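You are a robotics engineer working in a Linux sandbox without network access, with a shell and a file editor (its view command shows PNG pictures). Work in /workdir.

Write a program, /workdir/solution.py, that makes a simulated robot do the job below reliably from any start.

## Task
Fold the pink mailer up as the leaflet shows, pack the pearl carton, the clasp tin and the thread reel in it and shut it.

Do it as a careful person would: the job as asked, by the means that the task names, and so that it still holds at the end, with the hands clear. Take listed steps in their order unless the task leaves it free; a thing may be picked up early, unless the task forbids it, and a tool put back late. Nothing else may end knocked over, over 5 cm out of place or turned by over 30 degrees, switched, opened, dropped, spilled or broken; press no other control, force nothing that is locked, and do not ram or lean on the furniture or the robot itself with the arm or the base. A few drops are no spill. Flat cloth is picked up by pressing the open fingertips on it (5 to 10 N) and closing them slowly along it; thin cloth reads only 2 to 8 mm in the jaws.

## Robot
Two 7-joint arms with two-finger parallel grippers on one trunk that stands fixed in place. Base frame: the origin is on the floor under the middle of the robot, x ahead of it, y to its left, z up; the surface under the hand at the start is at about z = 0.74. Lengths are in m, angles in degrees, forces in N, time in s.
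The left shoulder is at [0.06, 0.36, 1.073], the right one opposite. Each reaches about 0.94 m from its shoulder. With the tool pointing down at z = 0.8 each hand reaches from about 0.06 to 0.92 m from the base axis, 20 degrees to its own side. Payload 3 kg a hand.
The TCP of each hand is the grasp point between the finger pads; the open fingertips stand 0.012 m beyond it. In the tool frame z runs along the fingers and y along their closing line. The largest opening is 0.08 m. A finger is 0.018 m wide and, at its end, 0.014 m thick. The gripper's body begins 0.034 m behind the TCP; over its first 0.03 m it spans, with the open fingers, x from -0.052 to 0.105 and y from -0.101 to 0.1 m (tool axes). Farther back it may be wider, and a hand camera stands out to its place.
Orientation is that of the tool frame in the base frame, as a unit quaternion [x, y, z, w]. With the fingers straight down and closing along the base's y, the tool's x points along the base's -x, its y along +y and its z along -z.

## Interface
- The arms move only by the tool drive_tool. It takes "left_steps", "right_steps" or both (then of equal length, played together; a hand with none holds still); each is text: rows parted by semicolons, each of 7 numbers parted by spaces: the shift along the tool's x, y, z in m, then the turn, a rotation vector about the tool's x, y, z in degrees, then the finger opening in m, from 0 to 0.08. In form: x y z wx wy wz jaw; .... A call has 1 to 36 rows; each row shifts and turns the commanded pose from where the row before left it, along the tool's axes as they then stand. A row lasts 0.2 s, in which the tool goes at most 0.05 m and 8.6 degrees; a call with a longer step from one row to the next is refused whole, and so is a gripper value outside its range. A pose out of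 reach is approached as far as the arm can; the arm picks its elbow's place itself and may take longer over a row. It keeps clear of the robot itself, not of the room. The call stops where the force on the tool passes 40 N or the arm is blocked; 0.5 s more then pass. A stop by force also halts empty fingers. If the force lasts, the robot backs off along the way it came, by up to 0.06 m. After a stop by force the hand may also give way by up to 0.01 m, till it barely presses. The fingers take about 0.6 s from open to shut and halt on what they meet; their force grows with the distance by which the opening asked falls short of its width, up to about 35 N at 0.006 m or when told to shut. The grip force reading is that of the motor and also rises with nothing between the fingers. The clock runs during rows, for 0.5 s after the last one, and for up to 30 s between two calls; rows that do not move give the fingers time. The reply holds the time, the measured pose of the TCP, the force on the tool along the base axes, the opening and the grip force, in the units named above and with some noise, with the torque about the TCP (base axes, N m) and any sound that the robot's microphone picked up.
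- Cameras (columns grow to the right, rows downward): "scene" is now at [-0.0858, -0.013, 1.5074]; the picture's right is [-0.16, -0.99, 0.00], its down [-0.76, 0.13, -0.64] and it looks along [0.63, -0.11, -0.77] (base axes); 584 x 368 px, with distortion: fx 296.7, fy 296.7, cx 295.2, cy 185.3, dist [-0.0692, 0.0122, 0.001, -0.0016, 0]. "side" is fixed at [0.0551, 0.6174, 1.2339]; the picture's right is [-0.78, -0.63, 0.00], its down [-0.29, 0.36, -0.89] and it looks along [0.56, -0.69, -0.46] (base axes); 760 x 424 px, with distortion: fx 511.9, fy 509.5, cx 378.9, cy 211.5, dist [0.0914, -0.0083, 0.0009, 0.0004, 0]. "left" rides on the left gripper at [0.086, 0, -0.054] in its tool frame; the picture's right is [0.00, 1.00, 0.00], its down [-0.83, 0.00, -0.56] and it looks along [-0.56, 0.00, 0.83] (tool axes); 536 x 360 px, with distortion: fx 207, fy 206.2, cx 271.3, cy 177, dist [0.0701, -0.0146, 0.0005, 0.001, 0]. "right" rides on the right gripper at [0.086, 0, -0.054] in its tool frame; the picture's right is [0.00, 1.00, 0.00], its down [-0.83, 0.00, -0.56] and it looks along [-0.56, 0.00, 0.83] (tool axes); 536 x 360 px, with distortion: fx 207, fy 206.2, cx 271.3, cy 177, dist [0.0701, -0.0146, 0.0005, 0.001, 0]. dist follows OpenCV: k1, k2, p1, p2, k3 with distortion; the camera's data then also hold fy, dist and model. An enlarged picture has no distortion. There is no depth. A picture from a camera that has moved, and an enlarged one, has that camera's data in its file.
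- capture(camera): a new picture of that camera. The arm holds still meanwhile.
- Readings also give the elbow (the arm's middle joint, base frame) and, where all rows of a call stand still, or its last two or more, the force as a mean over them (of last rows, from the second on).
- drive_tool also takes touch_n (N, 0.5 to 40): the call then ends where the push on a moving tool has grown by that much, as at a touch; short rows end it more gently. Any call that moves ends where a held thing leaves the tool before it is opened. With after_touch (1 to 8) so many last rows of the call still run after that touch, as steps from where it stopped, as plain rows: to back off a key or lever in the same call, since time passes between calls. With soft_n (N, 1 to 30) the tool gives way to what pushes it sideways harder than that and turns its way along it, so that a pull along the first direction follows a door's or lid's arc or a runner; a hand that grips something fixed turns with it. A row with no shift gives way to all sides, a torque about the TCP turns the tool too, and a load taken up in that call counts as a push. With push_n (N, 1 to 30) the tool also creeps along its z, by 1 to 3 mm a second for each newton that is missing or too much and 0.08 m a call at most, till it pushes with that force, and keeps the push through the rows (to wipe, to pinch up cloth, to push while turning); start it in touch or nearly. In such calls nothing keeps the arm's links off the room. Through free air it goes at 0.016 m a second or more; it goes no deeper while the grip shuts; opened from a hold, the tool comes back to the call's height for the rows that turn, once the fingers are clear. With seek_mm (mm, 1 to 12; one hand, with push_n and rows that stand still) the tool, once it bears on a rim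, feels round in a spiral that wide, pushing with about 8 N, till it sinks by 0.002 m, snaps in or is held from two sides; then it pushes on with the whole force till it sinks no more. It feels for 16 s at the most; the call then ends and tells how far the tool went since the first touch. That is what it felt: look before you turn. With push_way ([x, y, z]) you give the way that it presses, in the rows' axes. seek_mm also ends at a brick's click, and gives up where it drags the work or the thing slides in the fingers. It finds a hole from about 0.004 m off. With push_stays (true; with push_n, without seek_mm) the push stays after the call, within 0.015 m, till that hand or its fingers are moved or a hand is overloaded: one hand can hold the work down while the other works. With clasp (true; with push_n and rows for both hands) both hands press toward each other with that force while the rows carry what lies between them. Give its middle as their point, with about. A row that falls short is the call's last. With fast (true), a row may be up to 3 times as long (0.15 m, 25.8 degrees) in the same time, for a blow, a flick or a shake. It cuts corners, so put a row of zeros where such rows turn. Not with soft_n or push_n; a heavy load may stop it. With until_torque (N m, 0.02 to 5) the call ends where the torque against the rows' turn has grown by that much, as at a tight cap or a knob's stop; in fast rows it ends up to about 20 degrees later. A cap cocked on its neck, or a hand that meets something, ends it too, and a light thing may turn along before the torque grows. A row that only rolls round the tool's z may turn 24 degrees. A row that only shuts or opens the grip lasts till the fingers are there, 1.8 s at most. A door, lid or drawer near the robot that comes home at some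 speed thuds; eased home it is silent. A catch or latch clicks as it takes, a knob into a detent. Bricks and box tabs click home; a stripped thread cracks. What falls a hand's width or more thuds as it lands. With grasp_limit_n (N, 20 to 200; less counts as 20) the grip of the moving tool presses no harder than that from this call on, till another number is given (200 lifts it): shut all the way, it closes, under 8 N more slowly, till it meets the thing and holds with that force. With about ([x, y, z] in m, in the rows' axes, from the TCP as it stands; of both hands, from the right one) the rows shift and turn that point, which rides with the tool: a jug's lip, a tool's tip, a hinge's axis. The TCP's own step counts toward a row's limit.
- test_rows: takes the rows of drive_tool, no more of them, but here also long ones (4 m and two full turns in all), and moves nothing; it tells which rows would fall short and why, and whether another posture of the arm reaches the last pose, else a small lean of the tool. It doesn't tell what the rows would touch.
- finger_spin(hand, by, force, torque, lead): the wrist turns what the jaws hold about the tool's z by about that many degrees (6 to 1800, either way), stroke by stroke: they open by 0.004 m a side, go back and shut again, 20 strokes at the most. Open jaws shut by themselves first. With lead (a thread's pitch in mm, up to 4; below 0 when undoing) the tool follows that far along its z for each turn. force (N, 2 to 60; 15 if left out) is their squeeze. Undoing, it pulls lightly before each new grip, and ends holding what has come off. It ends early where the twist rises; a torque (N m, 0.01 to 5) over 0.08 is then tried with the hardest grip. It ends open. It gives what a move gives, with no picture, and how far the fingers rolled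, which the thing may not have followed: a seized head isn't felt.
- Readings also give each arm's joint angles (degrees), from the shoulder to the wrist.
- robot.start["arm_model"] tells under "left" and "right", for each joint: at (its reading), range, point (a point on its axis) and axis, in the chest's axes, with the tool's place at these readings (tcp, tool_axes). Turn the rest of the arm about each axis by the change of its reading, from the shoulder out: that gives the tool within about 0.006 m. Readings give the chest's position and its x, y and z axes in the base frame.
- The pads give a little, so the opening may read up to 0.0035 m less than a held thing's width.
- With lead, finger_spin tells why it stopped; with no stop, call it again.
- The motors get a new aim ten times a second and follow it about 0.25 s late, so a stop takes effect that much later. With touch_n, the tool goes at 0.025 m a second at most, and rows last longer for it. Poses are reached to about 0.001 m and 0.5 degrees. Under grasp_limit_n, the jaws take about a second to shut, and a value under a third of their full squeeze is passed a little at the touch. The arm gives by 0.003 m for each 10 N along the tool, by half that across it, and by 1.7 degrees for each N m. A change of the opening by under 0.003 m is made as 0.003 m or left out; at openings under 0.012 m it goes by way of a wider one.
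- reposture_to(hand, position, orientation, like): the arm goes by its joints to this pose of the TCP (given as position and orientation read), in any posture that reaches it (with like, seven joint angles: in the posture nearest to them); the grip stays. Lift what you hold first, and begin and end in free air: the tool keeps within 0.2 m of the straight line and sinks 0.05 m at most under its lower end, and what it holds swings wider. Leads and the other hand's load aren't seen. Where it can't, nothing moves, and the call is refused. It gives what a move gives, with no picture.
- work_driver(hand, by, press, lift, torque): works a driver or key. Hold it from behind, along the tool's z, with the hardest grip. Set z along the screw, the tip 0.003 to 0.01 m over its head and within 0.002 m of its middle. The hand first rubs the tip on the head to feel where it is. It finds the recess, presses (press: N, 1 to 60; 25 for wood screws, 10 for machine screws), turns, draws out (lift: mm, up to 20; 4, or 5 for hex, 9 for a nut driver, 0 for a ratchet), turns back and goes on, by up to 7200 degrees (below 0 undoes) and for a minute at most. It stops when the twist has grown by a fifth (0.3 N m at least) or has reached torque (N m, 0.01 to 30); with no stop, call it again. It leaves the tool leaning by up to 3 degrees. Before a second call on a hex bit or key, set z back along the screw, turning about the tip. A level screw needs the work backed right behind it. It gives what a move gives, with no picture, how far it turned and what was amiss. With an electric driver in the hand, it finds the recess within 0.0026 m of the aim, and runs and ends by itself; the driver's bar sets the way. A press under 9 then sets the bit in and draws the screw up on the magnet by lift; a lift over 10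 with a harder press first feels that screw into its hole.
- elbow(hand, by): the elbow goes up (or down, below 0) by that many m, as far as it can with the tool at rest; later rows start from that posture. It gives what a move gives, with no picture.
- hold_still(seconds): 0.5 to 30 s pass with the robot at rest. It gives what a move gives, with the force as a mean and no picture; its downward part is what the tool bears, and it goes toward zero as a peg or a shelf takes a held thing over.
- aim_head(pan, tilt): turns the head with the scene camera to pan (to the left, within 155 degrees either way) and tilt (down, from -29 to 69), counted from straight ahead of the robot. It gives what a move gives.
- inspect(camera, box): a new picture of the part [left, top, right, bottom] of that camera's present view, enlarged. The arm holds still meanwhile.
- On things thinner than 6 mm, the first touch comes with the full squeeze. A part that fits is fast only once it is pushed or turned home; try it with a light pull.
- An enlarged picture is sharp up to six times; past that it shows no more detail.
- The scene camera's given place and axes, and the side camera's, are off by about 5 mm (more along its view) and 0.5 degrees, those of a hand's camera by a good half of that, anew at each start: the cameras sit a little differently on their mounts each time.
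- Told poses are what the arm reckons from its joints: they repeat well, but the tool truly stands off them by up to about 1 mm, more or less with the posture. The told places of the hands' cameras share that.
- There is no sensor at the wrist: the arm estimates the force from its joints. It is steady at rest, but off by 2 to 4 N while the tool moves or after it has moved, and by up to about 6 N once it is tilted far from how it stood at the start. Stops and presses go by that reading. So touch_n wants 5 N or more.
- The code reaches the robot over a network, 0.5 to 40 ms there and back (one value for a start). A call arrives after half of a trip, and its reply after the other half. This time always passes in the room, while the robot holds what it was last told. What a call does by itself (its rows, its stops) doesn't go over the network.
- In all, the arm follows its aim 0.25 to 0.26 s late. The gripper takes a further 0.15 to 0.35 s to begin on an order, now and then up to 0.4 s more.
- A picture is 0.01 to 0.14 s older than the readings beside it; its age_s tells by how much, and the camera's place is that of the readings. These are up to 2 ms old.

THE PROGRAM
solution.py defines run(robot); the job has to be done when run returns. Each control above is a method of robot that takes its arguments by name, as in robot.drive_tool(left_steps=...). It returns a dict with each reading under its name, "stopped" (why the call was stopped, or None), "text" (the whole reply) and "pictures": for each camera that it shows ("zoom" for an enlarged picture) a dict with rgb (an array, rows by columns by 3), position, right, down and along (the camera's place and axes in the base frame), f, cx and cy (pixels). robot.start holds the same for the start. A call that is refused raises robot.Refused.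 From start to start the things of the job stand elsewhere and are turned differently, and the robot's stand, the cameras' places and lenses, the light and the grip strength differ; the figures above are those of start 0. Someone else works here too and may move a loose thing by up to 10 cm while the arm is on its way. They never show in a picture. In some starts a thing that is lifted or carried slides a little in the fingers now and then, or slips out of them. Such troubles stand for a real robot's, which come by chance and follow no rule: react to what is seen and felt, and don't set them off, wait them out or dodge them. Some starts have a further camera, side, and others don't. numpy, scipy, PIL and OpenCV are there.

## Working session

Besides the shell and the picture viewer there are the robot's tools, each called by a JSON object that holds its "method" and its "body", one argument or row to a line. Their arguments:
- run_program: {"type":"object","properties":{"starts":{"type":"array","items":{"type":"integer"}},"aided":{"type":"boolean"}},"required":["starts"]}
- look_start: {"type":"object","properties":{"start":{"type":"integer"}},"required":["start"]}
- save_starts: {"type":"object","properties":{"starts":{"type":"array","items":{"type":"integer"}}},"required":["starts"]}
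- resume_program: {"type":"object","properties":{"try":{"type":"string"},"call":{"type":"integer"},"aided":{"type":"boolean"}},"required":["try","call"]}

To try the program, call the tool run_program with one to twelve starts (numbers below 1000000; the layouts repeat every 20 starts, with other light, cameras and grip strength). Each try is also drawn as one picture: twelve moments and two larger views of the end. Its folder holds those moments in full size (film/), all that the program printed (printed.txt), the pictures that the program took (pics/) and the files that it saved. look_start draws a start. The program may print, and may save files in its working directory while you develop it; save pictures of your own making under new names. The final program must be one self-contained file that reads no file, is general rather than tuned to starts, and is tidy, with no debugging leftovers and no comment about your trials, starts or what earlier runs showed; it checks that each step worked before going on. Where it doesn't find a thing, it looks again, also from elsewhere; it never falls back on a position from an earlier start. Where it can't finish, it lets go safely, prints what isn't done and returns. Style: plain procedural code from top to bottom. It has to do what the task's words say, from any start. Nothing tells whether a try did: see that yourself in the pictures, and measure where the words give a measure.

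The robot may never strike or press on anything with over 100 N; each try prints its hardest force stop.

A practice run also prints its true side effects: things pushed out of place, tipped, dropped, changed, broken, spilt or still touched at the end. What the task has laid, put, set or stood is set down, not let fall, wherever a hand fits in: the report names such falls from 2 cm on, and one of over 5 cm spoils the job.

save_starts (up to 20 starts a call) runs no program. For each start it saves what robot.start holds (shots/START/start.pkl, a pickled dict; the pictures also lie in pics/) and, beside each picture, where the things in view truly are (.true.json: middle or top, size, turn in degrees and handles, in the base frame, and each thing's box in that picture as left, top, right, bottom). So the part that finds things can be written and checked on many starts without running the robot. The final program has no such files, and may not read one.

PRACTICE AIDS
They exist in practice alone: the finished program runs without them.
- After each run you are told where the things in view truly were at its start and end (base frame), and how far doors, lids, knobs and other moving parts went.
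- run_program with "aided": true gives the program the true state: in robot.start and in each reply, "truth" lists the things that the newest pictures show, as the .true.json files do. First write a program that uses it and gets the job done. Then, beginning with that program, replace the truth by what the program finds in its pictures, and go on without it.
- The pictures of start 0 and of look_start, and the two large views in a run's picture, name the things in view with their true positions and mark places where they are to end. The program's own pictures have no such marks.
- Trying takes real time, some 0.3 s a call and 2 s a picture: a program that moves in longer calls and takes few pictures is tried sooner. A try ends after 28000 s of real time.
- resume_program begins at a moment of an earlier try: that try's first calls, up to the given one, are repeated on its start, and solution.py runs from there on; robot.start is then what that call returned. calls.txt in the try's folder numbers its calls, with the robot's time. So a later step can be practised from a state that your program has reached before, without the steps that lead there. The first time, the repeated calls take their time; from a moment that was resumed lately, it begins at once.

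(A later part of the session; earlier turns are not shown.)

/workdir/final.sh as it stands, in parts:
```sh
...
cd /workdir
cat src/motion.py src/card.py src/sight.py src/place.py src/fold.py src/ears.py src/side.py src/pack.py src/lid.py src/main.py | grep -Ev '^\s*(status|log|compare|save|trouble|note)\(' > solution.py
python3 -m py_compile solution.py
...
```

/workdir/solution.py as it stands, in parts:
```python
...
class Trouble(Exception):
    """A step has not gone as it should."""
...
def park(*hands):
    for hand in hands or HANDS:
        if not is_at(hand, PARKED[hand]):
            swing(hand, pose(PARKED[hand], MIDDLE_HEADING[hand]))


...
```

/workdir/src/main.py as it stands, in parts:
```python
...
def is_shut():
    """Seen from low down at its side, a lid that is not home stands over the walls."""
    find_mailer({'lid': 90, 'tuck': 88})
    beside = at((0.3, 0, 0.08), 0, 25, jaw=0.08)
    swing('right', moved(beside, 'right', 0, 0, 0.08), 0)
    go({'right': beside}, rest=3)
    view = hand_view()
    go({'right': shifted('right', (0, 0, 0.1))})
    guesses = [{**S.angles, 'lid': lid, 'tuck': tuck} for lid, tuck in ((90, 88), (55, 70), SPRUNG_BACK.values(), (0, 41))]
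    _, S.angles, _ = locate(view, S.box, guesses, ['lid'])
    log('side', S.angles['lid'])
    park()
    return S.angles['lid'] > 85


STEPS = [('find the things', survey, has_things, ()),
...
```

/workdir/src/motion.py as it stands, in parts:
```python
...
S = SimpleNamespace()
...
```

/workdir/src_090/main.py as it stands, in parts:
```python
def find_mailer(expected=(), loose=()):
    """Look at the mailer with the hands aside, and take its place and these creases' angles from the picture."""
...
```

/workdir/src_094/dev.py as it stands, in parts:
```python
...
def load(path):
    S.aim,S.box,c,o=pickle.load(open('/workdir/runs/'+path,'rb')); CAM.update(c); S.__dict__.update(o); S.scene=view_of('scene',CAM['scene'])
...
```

```bash
cd /workdir && cat > t7.py <<'E'
import sys,glob,json,pickle,numpy as np
from PIL import Image
src=''.join(open('src/%s.py'%n).read() for n in 'motion card sight place fold ears side pack lid main'.split())
g={}; exec(src,g); g.update(log=lambda *a:0,note=lambda *a:0); S=g['S']
def pic(f):
    d=json.load(open(f[:-4]+'.json')); d['rgb']=np.array(Image.open(f).convert('RGB')); return d
d=sys.argv[1]
S.aim,S.box,c,o=pickle.load(open(d+'/state_11.pkl','rb')); S.__dict__.update(o)
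rights=sorted(glob.glob(d+'/pics/*_right.png')); zs=sorted(glob.glob(d+'/pics/*_zoom.png'))
num=lambda f:int(f.split('/')[-1].split('_')[0])
for f in zs[-int(sys.argv[2]):]:
    v=g['view_of']('scene',pic(f)); out=[]
    for loose in ([],['lid'],['lid','tuck']):
        A={**S.angles,**g['SPRUNG_BACK']}
        b,a,s=g['locate'](v,S.box,[{**A,'lid':90,'tuck':88},A],loose)
        out.append('%.2f [%.1f %.1f %.1f] L%.0f T%.0f'%(s,b[0]*1000,b[1]*1000,b[2],a['lid'],a['tuck']))
    print(d[5:],num(f),' | '.join(out))
E
(for s in 100 113; do python3 t7.py runs/099_start$s 3 & done; python3 t7.py runs/099_start115 4 & for s in 42 43 44 45 48; do python3 t7.py runs/093_start$s 1 & done; wait) 2>&1 | sort
```

```text
          ~~~~~~~~~~~^^^^^^^^^^^^^^^^^^^^^^^^^^^^^^^^^^^^^^^^^^^^
          ~~~~~~~~~~~^^^^^^^^^^^^^^^^^^^^^^^^^^^^^^^^^^^^^^^^^^^^
          ~~~~~~~~~~~^^^^^^^^^^^^^^^^^^^^^^^^^^^^^^^^^^^^^^^^^^^^
          ~~~~~~~~~~~^^^^^^^^^^^^^^^^^^^^^^^^^^^^^^^^^^^^^^^^^^^^
          ~~~~~~~~~~~^^^^^^^^^^^^^^^^^^^^^^^^^^^^^^^^^^^^^^^^^^^^
    b,a,s=g['locate'](v,S.box,[{**A,'lid':90,'tuck':88},A],loose)
    b,a,s=g['locate'](v,S.box,[{**A,'lid':90,'tuck':88},A],loose)
    b,a,s=g['locate'](v,S.box,[{**A,'lid':90,'tuck':88},A],loose)
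    b,a,s=g['locate'](v,S.box,[{**A,'lid':90,'tuck':88},A],loose)
    b,a,s=g['locate'](v,S.box,[{**A,'lid':90,'tuck':88},A],loose)
  File "/workdir/t7.py", line 15, in <module>
  File "/workdir/t7.py", line 15, in <module>
  File "/workdir/t7.py", line 15, in <module>
  File "/workdir/t7.py", line 15, in <module>
  File "/workdir/t7.py", line 15, in <module>
  File "<string>", line 510, in locate
  File "<string>", line 510, in locate
  File "<string>", line 510, in locate
  File "<string>", line 510, in locate
  File "<string>", line 510, in locate
099_start100 400 0.68 [488.1 199.9 -89.4] L22 T65 | 0.79 [488.2 199.8 -89.3] L26 T65 | 0.79 [488.1 199.8 -89.4] L25 T101
099_start100 403 0.66 [488.5 199.4 -89.3] L22 T65 | 0.83 [488.3 199.4 -89.2] L9 T65 | 0.84 [488.4 199.4 -89.2] L9 T63
099_start100 425 0.79 [487.5 198.9 -89.1] L90 T88 | 0.89 [487.1 198.8 -88.9] L174 T88 | 0.89 [487.1 198.8 -88.9] L174 T88
099_start113 420 0.74 [500.9 205.9 -90.5] L90 T88 | 0.75 [501.0 205.9 -90.4] L119 T88 | 0.74 [501.1 205.9 -90.3] L123 T88
099_start113 423 0.84 [499.6 206.3 -90.2] L22 T65 | 0.91 [501.1 206.6 -90.3] L23 T65 | 0.87 [501.1 206.6 -90.3] L23 T66
099_start113 445 0.92 [503.3 205.7 -90.0] L90 T88 | 0.93 [503.9 205.8 -90.2] L174 T88 | 0.93 [503.9 205.8 -90.0] L175 T88
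099_start115 439 0.61 [486.7 262.6 -89.1] L90 T88 | 0.63 [486.6 262.6 -89.2] L180 T88 | 0.63 [486.6 262.6 -89.2] L180 T88
099_start115 442 0.56 [490.5 263.0 -88.8] L22 T65 | 0.82 [490.6 263.0 -88.8] L28 T65 | 0.88 [490.6 263.0 -88.8] L28 T65
099_start115 445 0.56 [491.7 263.0 -88.9] L22 T65 | 0.90 [491.8 263.1 -88.9] L28 T65 | 0.88 [491.7 263.1 -88.8] L28 T66
099_start115 452 0.57 [490.6 262.9 -88.9] L22 T65 | 0.90 [490.7 262.9 -88.8] L28 T65 | 0.88 [490.7 262.9 -88.8] L28 T65
AttributeError: 'types.SimpleNamespace' object has no attribute 'calibrated'
AttributeError: 'types.SimpleNamespace' object has no attribute 'calibrated'
AttributeError: 'types.SimpleNamespace' object has no attribute 'calibrated'
AttributeError: 'types.SimpleNamespace' object has no attribute 'calibrated'
AttributeError: 'types.SimpleNamespace' object has no attribute 'calibrated'
Traceback (most recent call last):
Traceback (most recent call last):
Traceback (most recent call last):
Traceback (most recent call last):
Traceback (most recent call last):
```

```bash
cd /workdir && python3 - <<'E'
p='src/main.py'; s=open(p).read()
s=s.replace("    find_mailer({'lid': 90, 'tuck': 88})\n","    find_mailer({'lid': 90, 'tuck': 88}, ['lid'])\n")
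s=s.replace("""    park()
    return S.angles['lid'] > 85
""","""    park()
    if 45 < S.angles['lid'] < 68:
        raise Trouble('the flap has not gone in behind the front wall')
    return S.angles['lid'] > 85
""")
open(p,'w').write(s)
E
./final.sh; awk '/^# (Laying|Placing|Sliding)|^def lay_out/{print NR": "$0}' solution.py; grep -n '^# ' solution.py; cat src/place.py src/fold.py src/ears.py src/pack.py | grep -Ev '^\s*(status|log|compare|save|trouble|note)\('
```

```text
undefined in unpress ['by']
unused globals []
1408 lines; longer than 140: []
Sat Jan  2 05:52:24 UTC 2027
629: # Sliding the flat blank to where it can be folded
691: def lay_out():
32:# Poses and moves
301:# The mailer as a model: panels that turn about their creases
342:# Seeing the mailer, the table and the goods
629:# Sliding the flat blank to where it can be folded
702:# The front wall and the back wall
831:# The ears
880:# The side walls
1000:# The goods
1144:# The lid
1239:# The job, step by step


# Sliding the flat blank to where it can be folded

PIVOT = np.array([0, 0.045, 0])
DRAG_SPOTS = np.array([(x, y, 0) for x, y in (
    (0, 0), (0, -0.08), (0, 0.08), (0, 0.14), (0, 0.2), (-0.06, 0), (0.06, 0), (-0.12, 0), (0.12, 0), (-0.18, 0), (0.18, 0),
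    (-0.07, -0.085), (0.07, -0.085), (-0.07, 0.085), (0.07, 0.085), (-0.06, 0.18), (0.06, 0.18))])


def spots_at(pivot, yaw):
    return np.array([*pivot, TABLE]) + spin(yaw).apply(DRAG_SPOTS - PIVOT)


def drag_stroke(pivot, yaw):
    """Slide the flat blank under two fingertip corners, till its pivot point and heading are as given."""
    start = to_base(PIVOT)[:2]
    steps = np.linspace(0, 1, 6)
    path = np.array([spots_at(start + f * (pivot - start), S.box[2] + f * (yaw - S.box[2])) for f in steps])
    risk = {}
    for h in HANDS:
        reach = np.linalg.norm(path[:, :, :2] - SHOULDER[h], axis=2)
        risk[h] = np.max([0.36 - reach, reach - 0.76, S.edge + 0.04 - path[:, :, 0], 0 * reach], axis=(0, 1))
    apart = (path[:, :, None, 1] - path[:, None, :, 1]).min(axis=0)
    score = np.minimum(apart, 0.24) - 10 * (risk['left'][:, None] + risk['right'][None, :])
    spot = dict(zip(HANDS, np.unravel_index(score.argmax(), score.shape)))
    side = {'left': 1, 'right': -1}
    corner = lambda h, k, z: pose(path[k, spot[h]] + [0, 0, z], 90 * side[h], 14, 14 * side[h], 0, (HALF, 0.012 * side[h]))
    travel({h: corner(h, 0, 0.06) for h in HANDS}, v=0.045, w=8)
    go({h: corner(h, 0, 0.007) for h in HANDS}, v=0.012)
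    go({h: corner(h, 0, 0) for h in HANDS}, v=0.003)
    go({h: [corner(h, k, 0) for k in range(1, len(steps))] for h in HANDS}, v=0.018)
    unpress(*HANDS, by=0.06)


def place_blank(pivot, yaw):
    for _ in range(10):
        find_mailer()
        shift, turn = pivot - to_base(PIVOT)[:2], wrap(yaw - S.box[2])
        if np.linalg.norm(shift) < 0.015 and abs(turn) < 4:
            return
        if np.linalg.norm(shift) > 0.04:
            turn = 0
        turn /= np.ceil(abs(turn) / 50 + 1e-6)
        drag_stroke(pivot, S.box[2] + turn)
    raise Trouble('the blank could not be slid into place')


def clear_of_board(near, far, width):
    """How far to the left the middle of something this wide has to be, between these distances ahead."""
    return S.board[(S.board[:, 0] > near) & (S.board[:, 0] < far), 1].max(initial=-1) + width


def calibrate():
    """The flat blank, seen by a hand's camera from three sides, shows how the cameras truly sit."""
    views = [mailer_view()]
    for az in (-180, -90, 0):
        swing('right', pose(to_base((0, 0.06, 0.22)) + (0.07 * cd(az), 0.07 * sd(az), 0), az))
        views.append(hand_view())
    S.box = fit(views, S.box, S.angles, cameras=('scene', 'right'), reaches=(0.02, 0.012, 0.006, 0.003, 0.003))[0]
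    S.calibrated = True
    find_mailer()


def lay_out():
    """Turn the blank so that its lid points away, and draw it near till its front wall hangs over the table's edge."""
    if abs(wrap(S.box[2] + 90)) > 12:
        x = S.edge + 0.2
        beside = np.sqrt(np.maximum(0.285 ** 2 - (S.board[:, 0] - x) ** 2, 0))
        place_blank(np.array([x, (S.board[:, 1] + beside).max(initial=0.2)]), -90)
    place_blank(np.array([S.edge + 0.13, max(0.16, clear_of_board(0, S.edge + 0.17, 0.25))]), -90)
    S.edge = find_edge(look('scene'))
    calibrate()


# The front wall and the back wall

WALL = 0.063


def press(hand, x, y, az, tx=0, ty=0, jaw=0.0, on=(0, 0), over=0.004):
    """Come down on the flat card and press it to the table."""
    travel({hand: at((x, y, 0.03), az, tx, ty, jaw, on)})
    go({hand: at((x, y, 0.007), az, tx, ty, jaw, on)}, v=0.008)
    go({hand: at((x, y, CARD - over), az, tx, ty, jaw, on)}, v=0.003)


def unpress(*hands, by=0.03):
    go({h: [shifted(h, (0, 0, 0.008)), shifted(h, (0, 0, by))] for h in hands}, v=0.012)


def outer_face(r, angle):
    """How far out from its crease and how high a point of a raised panel's outer face stands."""
    return r * cd(angle) + CARD / 2 * sd(angle), r * sd(angle) + CARD / 2 * (1 - cd(angle))


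def raise_front_wall():
    """The wall hangs over the table's edge: a slanted finger takes it from below and bends it well past upright."""
    finger = lambda out, z, lean, up=0: at((0.04, -0.054 - out, z), -90, lean, -15, on=(-HALF, -0.012, TIP - up))
    lean = lambda a: np.interp(a, (30, 90), (18, 23))
    arc = lambda a: finger(*outer_face(0.05, a), lean(a)) if a > 75 else finger(*outer_face(WALL - 0.002, a), lean(a), 0.013)
    holder = dict(az=90, tx=26, jaw=0.04, on=(HALF, 0))
    swing('right', finger(WALL + 0.02, 0.1, 18), -10)
    swing('left', at((0.02, 0.02, 0.12), **holder), 35)
    press('left', 0.02, -0.01, **holder)
    go({'right': [finger(WALL + 0.02, 0, 18, 0.013), finger(WALL + 0.004, 0, 18, 0.013)]}, v=0.015)
    go({'right': [arc(a) for a in range(0, 111, 10)]}, v=0.004, rest=10)
    go({'right': [arc(a) for a in range(100, 69, -10)] + [finger(0.045, 0.045, 18), finger(0.05, 0.1, 18)]}, v=0.012)
    unpress('left', by=0.1)


def on_front(grip, angle=90, jaw=0.0, by=(0, 0, 0), r=None):
    """The fingers astride the front wall, which stands at this angle."""
    s = SIDE[grip.hand]
    upright = at((grip.x * s, -0.054, CARD / 2 + (r or grip.r)), 90 - 90 * s, grip.lean, 0, jaw)
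    q = turned(upright, (0, -0.054, CARD / 2), (90 - angle, 0, 0))
    q.p += spin(S.box[2]).apply(by)
    return q


def take_front(hand, angle, r, lean=0):
    """Pinch the front wall, which leans out at this angle, and set it upright."""
    grip = SimpleNamespace(hand=hand, x=0.04, r=r, lean=lean)
    slant = max(angle, 72)
    low = r * sd(angle) / sd(slant)
    ahead = (0, low * cd(slant) - r * cd(angle), 0)
    reach(hand, on_front(grip, slant, 0.06, ahead, 0.12))
    go({hand: on_front(grip, slant, 0.06, ahead, 0.09)}, v=0.01)
    go({hand: on_front(grip, slant, 0.06, ahead, low)}, v=0.015)
    go({hand: [on_front(grip, slant, 0.02, ahead, low), on_front(grip, slant, 0.012)]}, v=0.003)
    go({hand: on_front(grip, slant)}, rest=4)
    go({hand: on_front(grip)}, w=4, rest=2)
    check_pinch(hand)
    grip.r += 1.3 * (felt(hand)[2] - S.aim[hand].p[2]) - 0.002
    return grip


def leave_front(grip, angle=80):
    go({grip.hand: on_front(grip, angle)}, w=4)
    go({grip.hand: on_front(grip, angle, 0.05)}, rest=3)
    go({grip.hand: on_front(grip, angle, 0.05, r=0.09)})


def set_front_crease():
    """Card springs back, so the wall is held well past upright for a while."""
    for angle, r, most, rest in (52, 0.028, 116, 10), (66, 0.046, 129, 70):
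        if S.front_bend < most:
            grip = take_front('right', angle, r)
            go({'right': on_front(grip, most)}, w=3, rest=rest)
            check_pinch('right')
            S.front_bend = most
            leave_front(grip)


def slide_by_front(grip, box):
    """Take the mailer along by its front wall."""
    start = S.box.copy()
    way = []
    for f in np.linspace(0, 1, 6)[1:]:
        S.box = start + f * (np.array(box) - start)
        way.append(on_front(grip, 88, by=(0, 0, 0.002)))
    go({grip.hand: way + [on_front(grip, 88)]}, v=0.015)


def start_back_crease(grip):
    """With the back wall held flat, the base is tilted up; laid down again, it leaves the lid standing off the table."""
    def tilted(b, jaw=0):
        return on_front(grip, 88 + 0.15 * b, jaw, (0, 0.108 * (1 - cd(b)), 0.108 * sd(b)))
    swing('left', at((-0.05, 0.1, 0.12), 90, 24, on=(HALF, 0)), 35)
    press('left', -0.05, 0.085, 90, 24, 0, 0.04, (HALF, 0))
    go({'right': [tilted(b) for b in range(0, 49, 8)]}, v=0.006, rest=15)
    go({'right': [tilted(b) for b in (40, 32, 24, 18)]}, v=0.008)
    go({'right': tilted(18, 0.04)}, rest=3)
    go({'right': shifted('right', (0, 0, 0.08))})
    unpress('left', by=0.14)


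def hold_down():
    """The right hand presses its side wall flat on the table, so that the mailer can neither slide nor tip."""
    swing('right', at((0.17, 0.0, 0.14), 0, 28, on=(HALF, 0)))
    go({'right': at((0.151, -0.003, 0.05), 0, 28, on=(HALF, 0))})
    go({'right': at((0.151, -0.003, 0.0), 0, 28, on=(HALF, 0))}, v=0.004)
    bear('right', 17)


def raise_lid():
    """A slanted finger takes the lid by its far edge and bends the back wall well past upright."""
    def finger(r, angle, up=0):
        out, z = outer_face(r, angle)
        return at((0.02, 0.054 + out, z), 90, np.interp(angle, (20, 70), (22, 32)), on=(-HALF, 0, TIP - up))
    swing('left', moved(finger(0.28, 35, 0.02), 'left', 0.05, 0, 0))
    go({'left': finger(0.28, 35, 0.02)})
    go({'left': [finger(0.245, 7, 0.02), finger(0.222, 8, 0.02)]}, v=0.015)
    go({'left': [finger(0.222, a, 0.02) for a in range(12, 62, 7)] + [finger(0.2, a) for a in (70, 80, 90, 100)]}, v=0.012)
    for r, a in ((0.17, 106), (0.13, 110), (0.09, 114), (0.09, 125), (0.09, 133), (0.09, 139)):
        go({'left': finger(r, a)}, v=0.01)
    go({'left': finger(0.09, 139)}, rest=70)
    ease = [finger(0.09, a) for a in (125, 112)] + [finger(0.2, a) for a in (108, 98, 88, 78, 68)]
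    go({'left': ease + [finger(0.28, 66)]}, v=0.012)
    unpress('right', by=0.1)
    go({'left': shifted('left', (-0.24, 0, 0))})
    swing('right', shifted('right', (0.12, 0, 0.04)))


# The ears

def other(hand):
    return HANDS[hand == 'left']


def sided(hand, point, az, tx=0, ty=0, jaw=0.0, on=(0, 0)):
    """A pose that is given for the right hand at the right side; mirrored for the left hand."""
    s = SIDE[hand]
    return at((s * point[0], point[1], point[2]), 90 + s * (az - 90), tx, s * ty, jaw, (on[0], s * on[1], *on[2:]))


def moved(q, hand, out, y, z):
    """A pose shifted out to the hand's own side, toward the lid and up."""
    return pose(q.p + spin(S.box[2]).apply((SIDE[hand] * out, y, z)), *q.a, q.jaw, q.on)


def touching(hand, panel, spot, angles, az, tx=0, ty=0, jaw=0.0, clear=0.0):
    """The fingertips' foremost corner on a spot of a panel's outer face (given for the right side)."""
    point, beyond = folded(panel, [(*spot, CARD / 2 + clear), (*spot, 1)], angles)
    out = turn_of((az, tx, ty)).inv().apply(beyond - point)
    return sided(hand, point, az, tx, ty, jaw, (-np.sign(out[0]) * HALF, -np.sign(out[1]) * (0.012 + jaw / 2)))


def fold_ear(hand, wall, upright):
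    """A slanted finger pushes the ear round, well past its place, and waits for the crease to set."""
    k = {'front': -1, 'back': 1}[wall]
    ear = 'right %s ear' % wall
    slants = {'front': ((-20, -22, -28, -35, -42), (28, 28, 29, 30, 30), (0, 0, -2, -5, -22)),
              'back': ((0, -20, -50, -58, -65), (33, 36, 33, 30, 31), (15, 0, -10, -13, -25))}[wall]

    def finger(angle, clear=0.0):
        slant = [np.interp(angle, (0, 30, 60, 90, 130), row) for row in slants]
        spot = np.interp(angle, (30, 90), (0.127, 0.121)), k * 0.094
        q = touching(hand, ear, spot, {wall: upright, ear: angle}, *slant, clear=clear)
        if wall == 'back':
            q.jaw, q.on[1] = 0.044, -0.022 * SIDE[hand]
        return q

    most = 136 if upright > 85 else 140
    start, end = finger(0, 0.01 if upright > 85 else 0.022), finger(80)
    swing(hand, moved(start, hand, 0.08, 0, 0.08))
    go({hand: [moved(start, hand, 0.06, 0, 0.05), moved(start, hand, 0.03, 0, 0.01), start, finger(0, 0.005)]}, v=0.015)
    go({hand: [finger(a) for a in range(0, 91, 15)]}, v=0.008)
    go({hand: [finger(a) for a in np.linspace(100, most, 5)]}, v=0.006, rest=40)
    go({hand: [finger(120), finger(105), finger(92), end]}, v=0.008)
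    go({hand: [moved(end, hand, 0.01, -0.01, 0.035), moved(end, hand, 0.08, -0.05, 0.07)]}, v=0.015)


# The goods

BOARD = 0.01
GRIP_ABOVE = 0.006
HAND_ROOM = 0.24
GOODS = {'pearl carton': SimpleNamespace(width=0.05, height=0.018, x=-0.03, floor=CARD),
         'clasp tin': SimpleNamespace(width=0.049, height=0.017, x=0.031, floor=CARD),
         'thread reel': SimpleNamespace(width=0.048, height=0.017, x=-0.028, floor=CARD + 0.018)}
LOOKOUTS = ((0.5, -0.2, -180), (0.62, -0.2, -180), (0.48, -0.2, -30), (0.5, -0.1, -90))


def search_good(name):
    """Look for a good all over its part of the table: with the head, then with the hand from one place after another."""
    middle = (S.edge + 0.27, -0.15, TABLE)
    place = find_good(look('scene', middle, 0.36), name, middle, 0.33)
    for x, y, az in LOOKOUTS:
        if place is None:
            swing('right', pose((x, y, TABLE + 0.26), az), 0)
            place = find_good(hand_view(), name, middle, 0.33)
    if place is None:
        raise Trouble('the %s is not to be seen' % name)
    return place


def over_good(name, z, jaw):
    """The jaws across a good. The hand's camera is kept to the side of the table that is free."""
    x, y, yaw = S.places[name]
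    heading = -150 + wrap(2 * (yaw + 150)) / 2 if name == 'pearl carton' else -225 + 45 * (S.tries % 3)
    return pose((x, y, TABLE + z), heading, -4, 0, jaw)


def holds(name):
    return abs(gap('right') + 0.001 - GOODS[name].width) < 0.004


def draw_clear(name):
    """A good that has fallen close to the mailer leaves the hand no room, so a slanted fingertip slides it away."""
    x, y, _ = to_box([*S.places[name][:2], TABLE])
    if x > HAND_ROOM - 0.015 or abs(y) > 0.12:
        return
    if x < 0.1 and y > -0.07:
        raise Trouble('the %s lies where the hand cannot get at it' % name)
    tip = lambda x, up: at((x, y, GOODS[name].height + up), -90, 15, -20, 0, (HALF, -0.012))
    swing('right', tip(HAND_ROOM, 0.1), 0)
    go({'right': [tip(HAND_ROOM, 0.08), tip(x + 0.01, 0.05)]}, v=0.015, rest=3)
    go({'right': tip(x, -0.003)}, v=0.004, touch_n=18)
    go({'right': tip(HAND_ROOM, -0.003)}, v=0.008)
    unpress('right', by=0.1)
    S.places[name][:2] = to_base((HAND_ROOM, y, 0))[:2]


def hover(name, jaw):
    """Go over a good, till a new look finds it right below the hand."""
    for _ in range(4):
        draw_clear(name)
        last = S.places[name]
        swing('right', over_good(name, 0.12, jaw), 0)
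        go({'right': over_good(name, 0.12, jaw)}, rest=2)
        seen = find_good(look('right'), name, last, 0.16)
        S.places[name] = search_good(name) if seen is None else seen
        if np.linalg.norm(S.places[name][:2] - last[:2]) < 0.03:
            return
    raise Trouble('the hand does not find the %s' % name)


def take_good(name):
    """Feel for the board beside a good, and grip it. On the bare table, it lies farther from the camera than it seemed."""
    wide = GOODS[name].width + 0.02
    hover(name, wide)
    go({'right': [over_good(name, 0.12, wide), over_good(name, 0.042, wide)]}, v=0.02)
    go({'right': over_good(name, BOARD + GRIP_ABOVE, wide)}, v=0.004, touch_n=8)
    go({'right': over_good(name, BOARD - 0.0025, wide)}, v=0.002, rest=1)
    floor = BOARD * (felt('right')[2] > TABLE + BOARD - 0.001)
    S.places[name][:2] += (S.places[name][:2] - S.eye[:2]) * (BOARD - floor) / (S.eye[2] - TABLE - BOARD - GOODS[name].height)
    go({'right': over_good(name, floor + GRIP_ABOVE, wide)})
    go({'right': over_good(name, floor + GRIP_ABOVE, 0)}, rest=7, grasp_limit_n=20)
    if not holds(name):
        raise Trouble('the %s is not in the jaws' % name)


def in_mailer(x, z, jaw=0.0):
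    return at((x, 0, z), -90, 2, 0, jaw)


def lower_good(q):
    """Go down till this pose, or till the good bears on something."""
    try:
        go({'right': q}, v=0.005, rest=1, touch_n=8)
    except Trouble:
        if S.aim['right'].p[2] > TABLE + 0.05:
            raise


def put_good(name):
    """Carry the good low over the table and over the side wall, and let it go as deep down as the hand fits in."""
    good = GOODS[name]
    go({'right': [shifted('right', (0, 0, 0.034)), in_mailer(0.26, 0.05)]}, v=0.02)
    box, _, share = locate(mailer_view(), S.box, [S.angles], ())
    if share > MAILER_SEEN:
        S.box = box
    go({'right': [in_mailer(0.24, 0.05), in_mailer(0.15, 0.095), in_mailer(good.x, 0.095), in_mailer(good.x, 0.075)]}, v=0.02)
    lower_good(in_mailer(good.x, max(0.0225, good.floor + GRIP_ABOVE + 0.003)))


def open_on(name):
    S.carrying = False
    go({'right': shifted('right', jaw=GOODS[name].width + 0.008)}, rest=4)
    go({'right': at_height('right', 0.125)}, v=0.02)


def pack(name):
    """Bring a good into the mailer. Should anything stop the hand, the good is set down where it was taken."""
    take_good(name)
    taken, S.carrying = S.aim['right'], True
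    try:
        put_good(name)
    except Trouble:
        S.carrying = False
        if holds(name):
            go({'right': [at_height('right', 0.095), over_good(name, 0.095, 0)]}, v=0.02)
            lower_good(taken)
            open_on(name)
        raise
    open_on(name)


def is_packed(name):
    """Look down into the mailer for the good's colour; if it is not there, find where it lies."""
    if np.linalg.norm(S.aim['right'].p - to_base((0, 0, 0.125))) > 0.04:
        find_mailer()
        swing('right', in_mailer(0.26, 0.125), 0)
    go({'right': in_mailer(0, 0.125, 0.07)}, v=0.02, rest=2)
    rgb, grid = from_above(look('right'), S.box[:2] - 0.1, S.box[:2] + 0.1, TABLE + 0.025, 0.002)
    go({'right': shifted('right', (0.2, 0, 0))})
    spots = np.abs(to_box(grid.reshape(-1, 3))[:, :2])
    opening, inside = (spots < (0.085, 0.05)).all(1), (spots < (0.06, 0.03)).all(1)
    card_tint = np.median(np.log(rgb + 12).reshape(-1, 3)[opening] @ (1, -1, 0))
    cover = cv2.blur(colour_of(name, rgb, 0.74 * card_tint).astype(np.float32), (12, 12)).ravel()
    if cover[inside].max() > 0.7:
        return True
    S.places[name] = search_good(name)
    return False
```

```bash
cd /workdir && cp -r src src_100 && cp solution.py final_100.py && grep -nE 'truth|log\(|status\(|open\(|pickle' solution.py; md5sum solution.py
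```

```text
407:    r, g, b = np.moveaxis(np.log(rgb + 12), -1, 0)
538:    light = np.log(rgb.min(2) + 12)
547:    r, g, b = np.moveaxis(np.log(rgb + 12), -1, 0)
554:    light = np.log(rgb + 12)
1136:    card_tint = np.median(np.log(rgb + 12).reshape(-1, 3)[opening] @ (1, -1, 0))
c1d36fd134ddad581bf1f5c18a55ed69  solution.py
```

{"method": "run_program", "body": {
  "starts": [124,125,129,130,131,133,134,135,136,137,138,139]
}}

```text
start 124: the program ran to its end; ended at 938 s after 382 calls; force stops 0; side effects: none; picture: runs/100_start124/film.png
truly, at the start (base frame, m): pink mailer middle [0.496, 0.002, 0.741], turned -48.0 degrees; pearl carton middle [0.543, -0.244, 0.759], turned -87.0 degrees; pink mailer inside top [0.499, 0.005, 0.743], turned -48.0 degrees; clasp tin middle [0.463, -0.247, 0.758], turned -91.0 degrees; thread reel middle [0.383, -0.237, 0.758], turned -91.0 degrees; beige project board middle [0.463, -0.242, 0.745], turned -91.0 degrees; teal t-shirt middle [0.706, -0.512, 0.776], its own corners (two of the hem, then the upper outer ends) [[0.71, -0.591, 0.745], [0.702, -0.519, 0.745], [0.804, -0.462, 0.745], [0.629, -0.566, 0.745]], the middle of its top edge [0.729, -0.428, 0.749], 20% lying open; white basket middle [0.715, -0.515, 0.782], turned 0.0 degrees; pink mailer back wall middle [0.56, 0.06, 0.741], turned to -0.0 degrees (shut 90.0, open 0.0); pink mailer left outer wall middle [0.416, 0.091, 0.741], turned to -0.0 degrees (shut 90.0, open 0.0); pink mailer front wall middle [0.433, -0.055, 0.741], turned to 0.0 degrees (shut 90.0, open 0.0); pink mailer left back ear middle [0.486, 0.14, 0.741], turned to 0.0 degrees (shut 90.0, open 0.0); pink mailer left front ear middle [0.361, 0.027,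 0.741], turned to -0.0 degrees (shut 90.0, open 0.0); pink mailer left wall top middle [0.393, 0.117, 0.741], turned to 0.0 degrees (shut 90.0, open 0.0); pink mailer right outer wall middle [0.577, -0.087, 0.741], turned to -0.0 degrees (shut 90.0, open 0.0); pink mailer right back ear middle [0.632, -0.022, 0.741], turned to 0.0 degrees (shut 90.0, open 0.0)
truly, at the end (base frame, m): pink mailer middle [0.496, 0.206, 0.741], turned -89.0 degrees; pearl carton middle [0.495, 0.233, 0.752], turned -178.0 degrees; pink mailer inside top [0.5, 0.206, 0.743], turned -89.0 degrees; clasp tin middle [0.495, 0.179, 0.751], turned -45.0 degrees; thread reel middle [0.493, 0.234, 0.769], turned -45.0 degrees; beige project board middle [0.463, -0.242, 0.745], turned -91.0 degrees; pink mailer right wall top middle [0.498, 0.12, 0.805], turned to 89.1 degrees (shut 90.0, open 0.0); pink mailer left wall top middle [0.494, 0.291, 0.805], turned to 88.8 degrees (shut 90.0, open 0.0); pink mailer right outer wall middle [0.498, 0.117, 0.773], turned to 89.6 degrees (shut 90.0, open 0.0); pink mailer right front ear middle [0.467, 0.12, 0.772], turned to 89.5 degrees (shut 90.0, open 0.0); pink mailer right back ear middle [0.527, 0.121, 0.771], turned to 89.5 degrees (shut 90.0, open 0.0); pink mailer right inner wall middle [0.498, 0.124, 0.774], turned to 90.3 degrees (shut 90.0, open 0.0); pink mailer left outer wall middle [0.494, 0.294, 0.773], turned to 89.6 degrees (shut 90.0, open 0.0); pink mailer right lid wing middle [0.499, 0.131, 0.779], turned to 96.8 degrees (shut 90.0, open 0.0); pink mailer left back ear middle [0.524, 0.291, 0.771], turned to 89.5 degrees (shut 90.0, open 0.0); pink mailer left inner wall middle [0.494, 0.287, 0.774], turned to 90.6 degrees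 (shut 90.0, open 0.0)
truly, parts that move: pink mailer back wall turns from 90 (shut) to 0 (open) degrees: -0 at the start, -0 to 136.4 on the way, 91 at the end; pink mailer left outer wall turns from 90 (shut) to 0 (open) degrees: -0 at the start, -0 to 90.4 on the way, 89.6 at the end; pink mailer front wall turns from 90 (shut) to 0 (open) degrees: 0 at the start, 0 to 129.2 on the way, 89.3 at the end; pink mailer left back ear turns from 90 (shut) to 0 (open) degrees: 0 at the start, -1.3 to 136.4 on the way, 89.5 at the end; pink mailer left front ear turns from 90 (shut) to 0 (open) degrees: -0 at the start, -0 to 142.6 on the way, 89.5 at the end; pink mailer left wall top turns from 90 (shut) to 0 (open) degrees: 0 at the start, 0 to 99.1 on the way, 88.8 at the end; pink mailer right outer wall turns from 90 (shut) to 0 (open) degrees: -0 at the start, -2.8 to 90.4 on the way, 89.6 at the end; pink mailer right back ear turns from 90 (shut) to 0 (open) degrees: 0 at the start, -2.5 to 130.6 on the way, 89.5 at the end
The mailer is folded up, packed and shut.

start 125: the program ran to its end; ended at 1003 s after 421 calls; force stops 0; side effects: none; picture: runs/100_start125/film.png
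truly, at the start (base frame, m): pink mailer middle [0.521, 0.209, 0.741], turned 138.0 degrees; pearl carton middle [0.461, -0.355, 0.759], turned 179.0 degrees; pink mailer inside top [0.518, 0.206, 0.743], turned 138.0 degrees; clasp tin middle [0.463, -0.275, 0.758], turned 175.0 degrees; thread reel middle [0.48, -0.196, 0.758], turned 175.0 degrees; pink mailer left outer wall middle [0.61, 0.129, 0.741], turned to -0.0 degrees (shut 90.0, open 0.0); beige project board middle [0.468, -0.276, 0.745], turned 175.0 degrees; pink mailer left front ear middle [0.658, 0.199, 0.741], turned to -0.0 degrees (shut 90.0, open 0.0); pink mailer left wall top middle [0.635, 0.105, 0.741], turned to 0.0 degrees (shut 90.0, open 0.0); pink mailer front wall middle [0.578, 0.272, 0.741], turned to 0.0 degrees (shut 90.0, open 0.0); pink mailer left back ear middle [0.545, 0.074, 0.741], turned to 0.0 degrees (shut 90.0, open 0.0); pink mailer left inner wall middle [0.661, 0.082, 0.741], turned to 0.0 degrees (shut 90.0, open 0.0); pink mailer back wall middle [0.463, 0.146, 0.741], turned to -0.0 degrees (shut 90.0, open 0.0); pink mailer left lid wing middle [0.481, 0.016, 0.741], turned to 0.0 degrees (shut 90.0, open 0.0); pink mailer right front ear middle [0.497, 0.345, 0.741], turned to -0.0 degrees (shut 90.0, open 0.0); pink mailer right outer wall middle [0.432, 0.29, 0.741], turned to -0.0 degrees (shut 90.0, open 0.0)
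truly, at the end (base frame, m): pink mailer middle [0.494, 0.194, 0.741], turned -92.0 degrees; pearl carton middle [0.498, 0.222, 0.752], turned 178.0 degrees; pink mailer inside top [0.498, 0.194, 0.743], turned -92.0 degrees; clasp tin middle [0.494, 0.167, 0.751], turned -141.0 degrees; thread reel middle [0.499, 0.223, 0.769], turned -106.0 degrees; beige project board middle [0.469, -0.275, 0.745], turned 175.0 degrees; pink mailer right wall top middle [0.491, 0.109, 0.805], turned to 87.4 degrees (shut 90.0, open 0.0); pink mailer right outer wall middle [0.491, 0.106, 0.773], turned to 89.6 degrees (shut 90.0, open 0.0); pink mailer right back ear middle [0.521, 0.108, 0.771], turned to 89.5 degrees (shut 90.0, open 0.0); pink mailer right inner wall middle [0.491, 0.113, 0.774], turned to 91.9 degrees (shut 90.0, open 0.0); pink mailer right front ear middle [0.461, 0.11, 0.772], turned to 89.5 degrees (shut 90.0, open 0.0); pink mailer right lid wing middle [0.493, 0.12, 0.779], turned to 96.5 degrees (shut 90.0, open 0.0); pink mailer left wall top middle [0.496, 0.279, 0.804], turned to 91.1 degrees (shut 90.0, open 0.0); pink mailer left outer wall middle [0.496, 0.283, 0.773], turned to 89.6 degrees (shut 90.0, open 0.0); pink mailer left front ear middle [0.466, 0.28, 0.772], turned to 89.5 degrees (shut 90.0, open 0.0); pink mailer left back ear middle [0.526, 0.278, 0.771], turned to 89.5 degrees (shut 90.0, open 0.0)
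truly, parts that move: pink mailer left outer wall turns from 90 (shut) to 0 (open) degrees: -0 at the start, -0 to 90.4 on the way, 89.6 at the end; pink mailer left front ear turns from 90 (shut) to 0 (open) degrees: -0 at the start, -0 to 142.4 on the way, 89.5 at the end; pink mailer left wall top turns from 90 (shut) to 0 (open) degrees: 0 at the start, 0 to 99.4 on the way, 91.1 at the end; pink mailer front wall turns from 90 (shut) to 0 (open) degrees: 0 at the start, 0 to 128.8 on the way, 89.3 at the end; pink mailer left back ear turns from 90 (shut) to 0 (open) degrees: 0 at the start, -1.2 to 140.7 on the way, 89.5 at the end; pink mailer left inner wall turns from 90 (shut) to 0 (open) degrees: 0 at the start, 0 to 106.6 on the way, 88.2 at the end; pink mailer back wall turns from 90 (shut) to 0 (open) degrees: -0 at the start, -0 to 136.5 on the way, 91 at the end; pink mailer left lid wing turns from 90 (shut) to 0 (open) degrees: 0 at the start, 0 to 163.7 on the way, 97.7 at the end
Pressing the tabs in: the inner wall does not stand upright
Trying to pack the thread reel: stopped in row 12 (right hand): the held thing left the tool; the commanded pose is now the measured one
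The mailer is folded up, packed and shut.

start 129: the program ran to its end; ended at 916 s after 372 calls; force stops 0; side effects: none; picture: runs/100_start129/film.png
truly, at the start (base frame, m): pink mailer middle [0.539, 0.158, 0.741], turned -38.0 degrees; pearl carton middle [0.621, -0.238, 0.759], turned -90.0 degrees; pink mailer inside top [0.542, 0.161, 0.743], turned -38.0 degrees; clasp tin middle [0.54, -0.238, 0.758], turned -94.0 degrees; thread reel middle [0.461, -0.224, 0.758], turned -94.0 degrees; beige project board middle [0.541, -0.233, 0.745], turned -94.0 degrees; teal t-shirt middle [0.756, -0.462, 0.776], its own corners (two of the hem, then the upper outer ends) [[0.76, -0.541, 0.745], [0.752, -0.469, 0.745], [0.854, -0.412, 0.745], [0.679, -0.516, 0.745]], the middle of its top edge [0.779, -0.378, 0.749], 20% lying open; white basket middle [0.765, -0.465, 0.782], turned 0.0 degrees; pink mailer left outer wall middle [0.445, 0.233, 0.741], turned to -0.0 degrees (shut 90.0, open 0.0); pink mailer left front ear middle [0.402, 0.16, 0.741], turned to -0.0 degrees (shut 90.0, open 0.0); pink mailer left wall top middle [0.418, 0.254, 0.741], turned to 0.0 degrees (shut 90.0, open 0.0); pink mailer front wall middle [0.486, 0.091, 0.741], turned to 0.0 degrees (shut 90.0, open 0.0); pink mailer left back ear middle [0.506, 0.291, 0.741], turned to 0.0 degrees (shut 90.0, open 0.0); pink mailer back wall middle [0.592, 0.225, 0.741], turned to -0.0 degrees (shut 90.0, open 0.0); pink mailer left inner wall middle [0.391, 0.275, 0.741], turned to 0.0 degrees (shut 90.0, open 0.0); pink mailer right outer wall middle [0.633, 0.084, 0.741], turned to -0.0 degrees (shut 90.0, open 0.0)
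truly, at the end (base frame, m): pink mailer middle [0.491, 0.204, 0.741], turned -89.0 degrees; pearl carton middle [0.488, 0.233, 0.752], turned -179.0 degrees; pink mailer inside top [0.495, 0.204, 0.743], turned -89.0 degrees; clasp tin middle [0.492, 0.177, 0.751], turned -48.0 degrees; thread reel middle [0.488, 0.233, 0.769], turned -47.0 degrees; beige project board middle [0.541, -0.233, 0.745], turned -94.0 degrees; pink mailer right wall top middle [0.492, 0.119, 0.805], turned to 87.9 degrees (shut 90.0, open 0.0); pink mailer left wall top middle [0.489, 0.289, 0.805], turned to 89.5 degrees (shut 90.0, open 0.0); pink mailer right outer wall middle [0.492, 0.115, 0.773], turned to 89.6 degrees (shut 90.0, open 0.0); pink mailer right front ear middle [0.462, 0.118, 0.772], turned to 89.5 degrees (shut 90.0, open 0.0); pink mailer right back ear middle [0.522, 0.119, 0.771], turned to 89.5 degrees (shut 90.0, open 0.0); pink mailer right inner wall middle [0.492, 0.122, 0.774], turned to 91.4 degrees (shut 90.0, open 0.0); pink mailer right lid wing middle [0.493, 0.128, 0.779], turned to 93.7 degrees (shut 90.0, open 0.0); pink mailer left outer wall middle [0.489, 0.292, 0.773], turned to 89.6 degrees (shut 90.0, open 0.0); pink mailer left back ear middle [0.519, 0.289, 0.771], turned to 89.5 degrees (shut 90.0, open 0.0); pink mailer left inner wall middle [0.489, 0.285, 0.774], turned to 89.8 degrees (shut 90.0, open 0.0)
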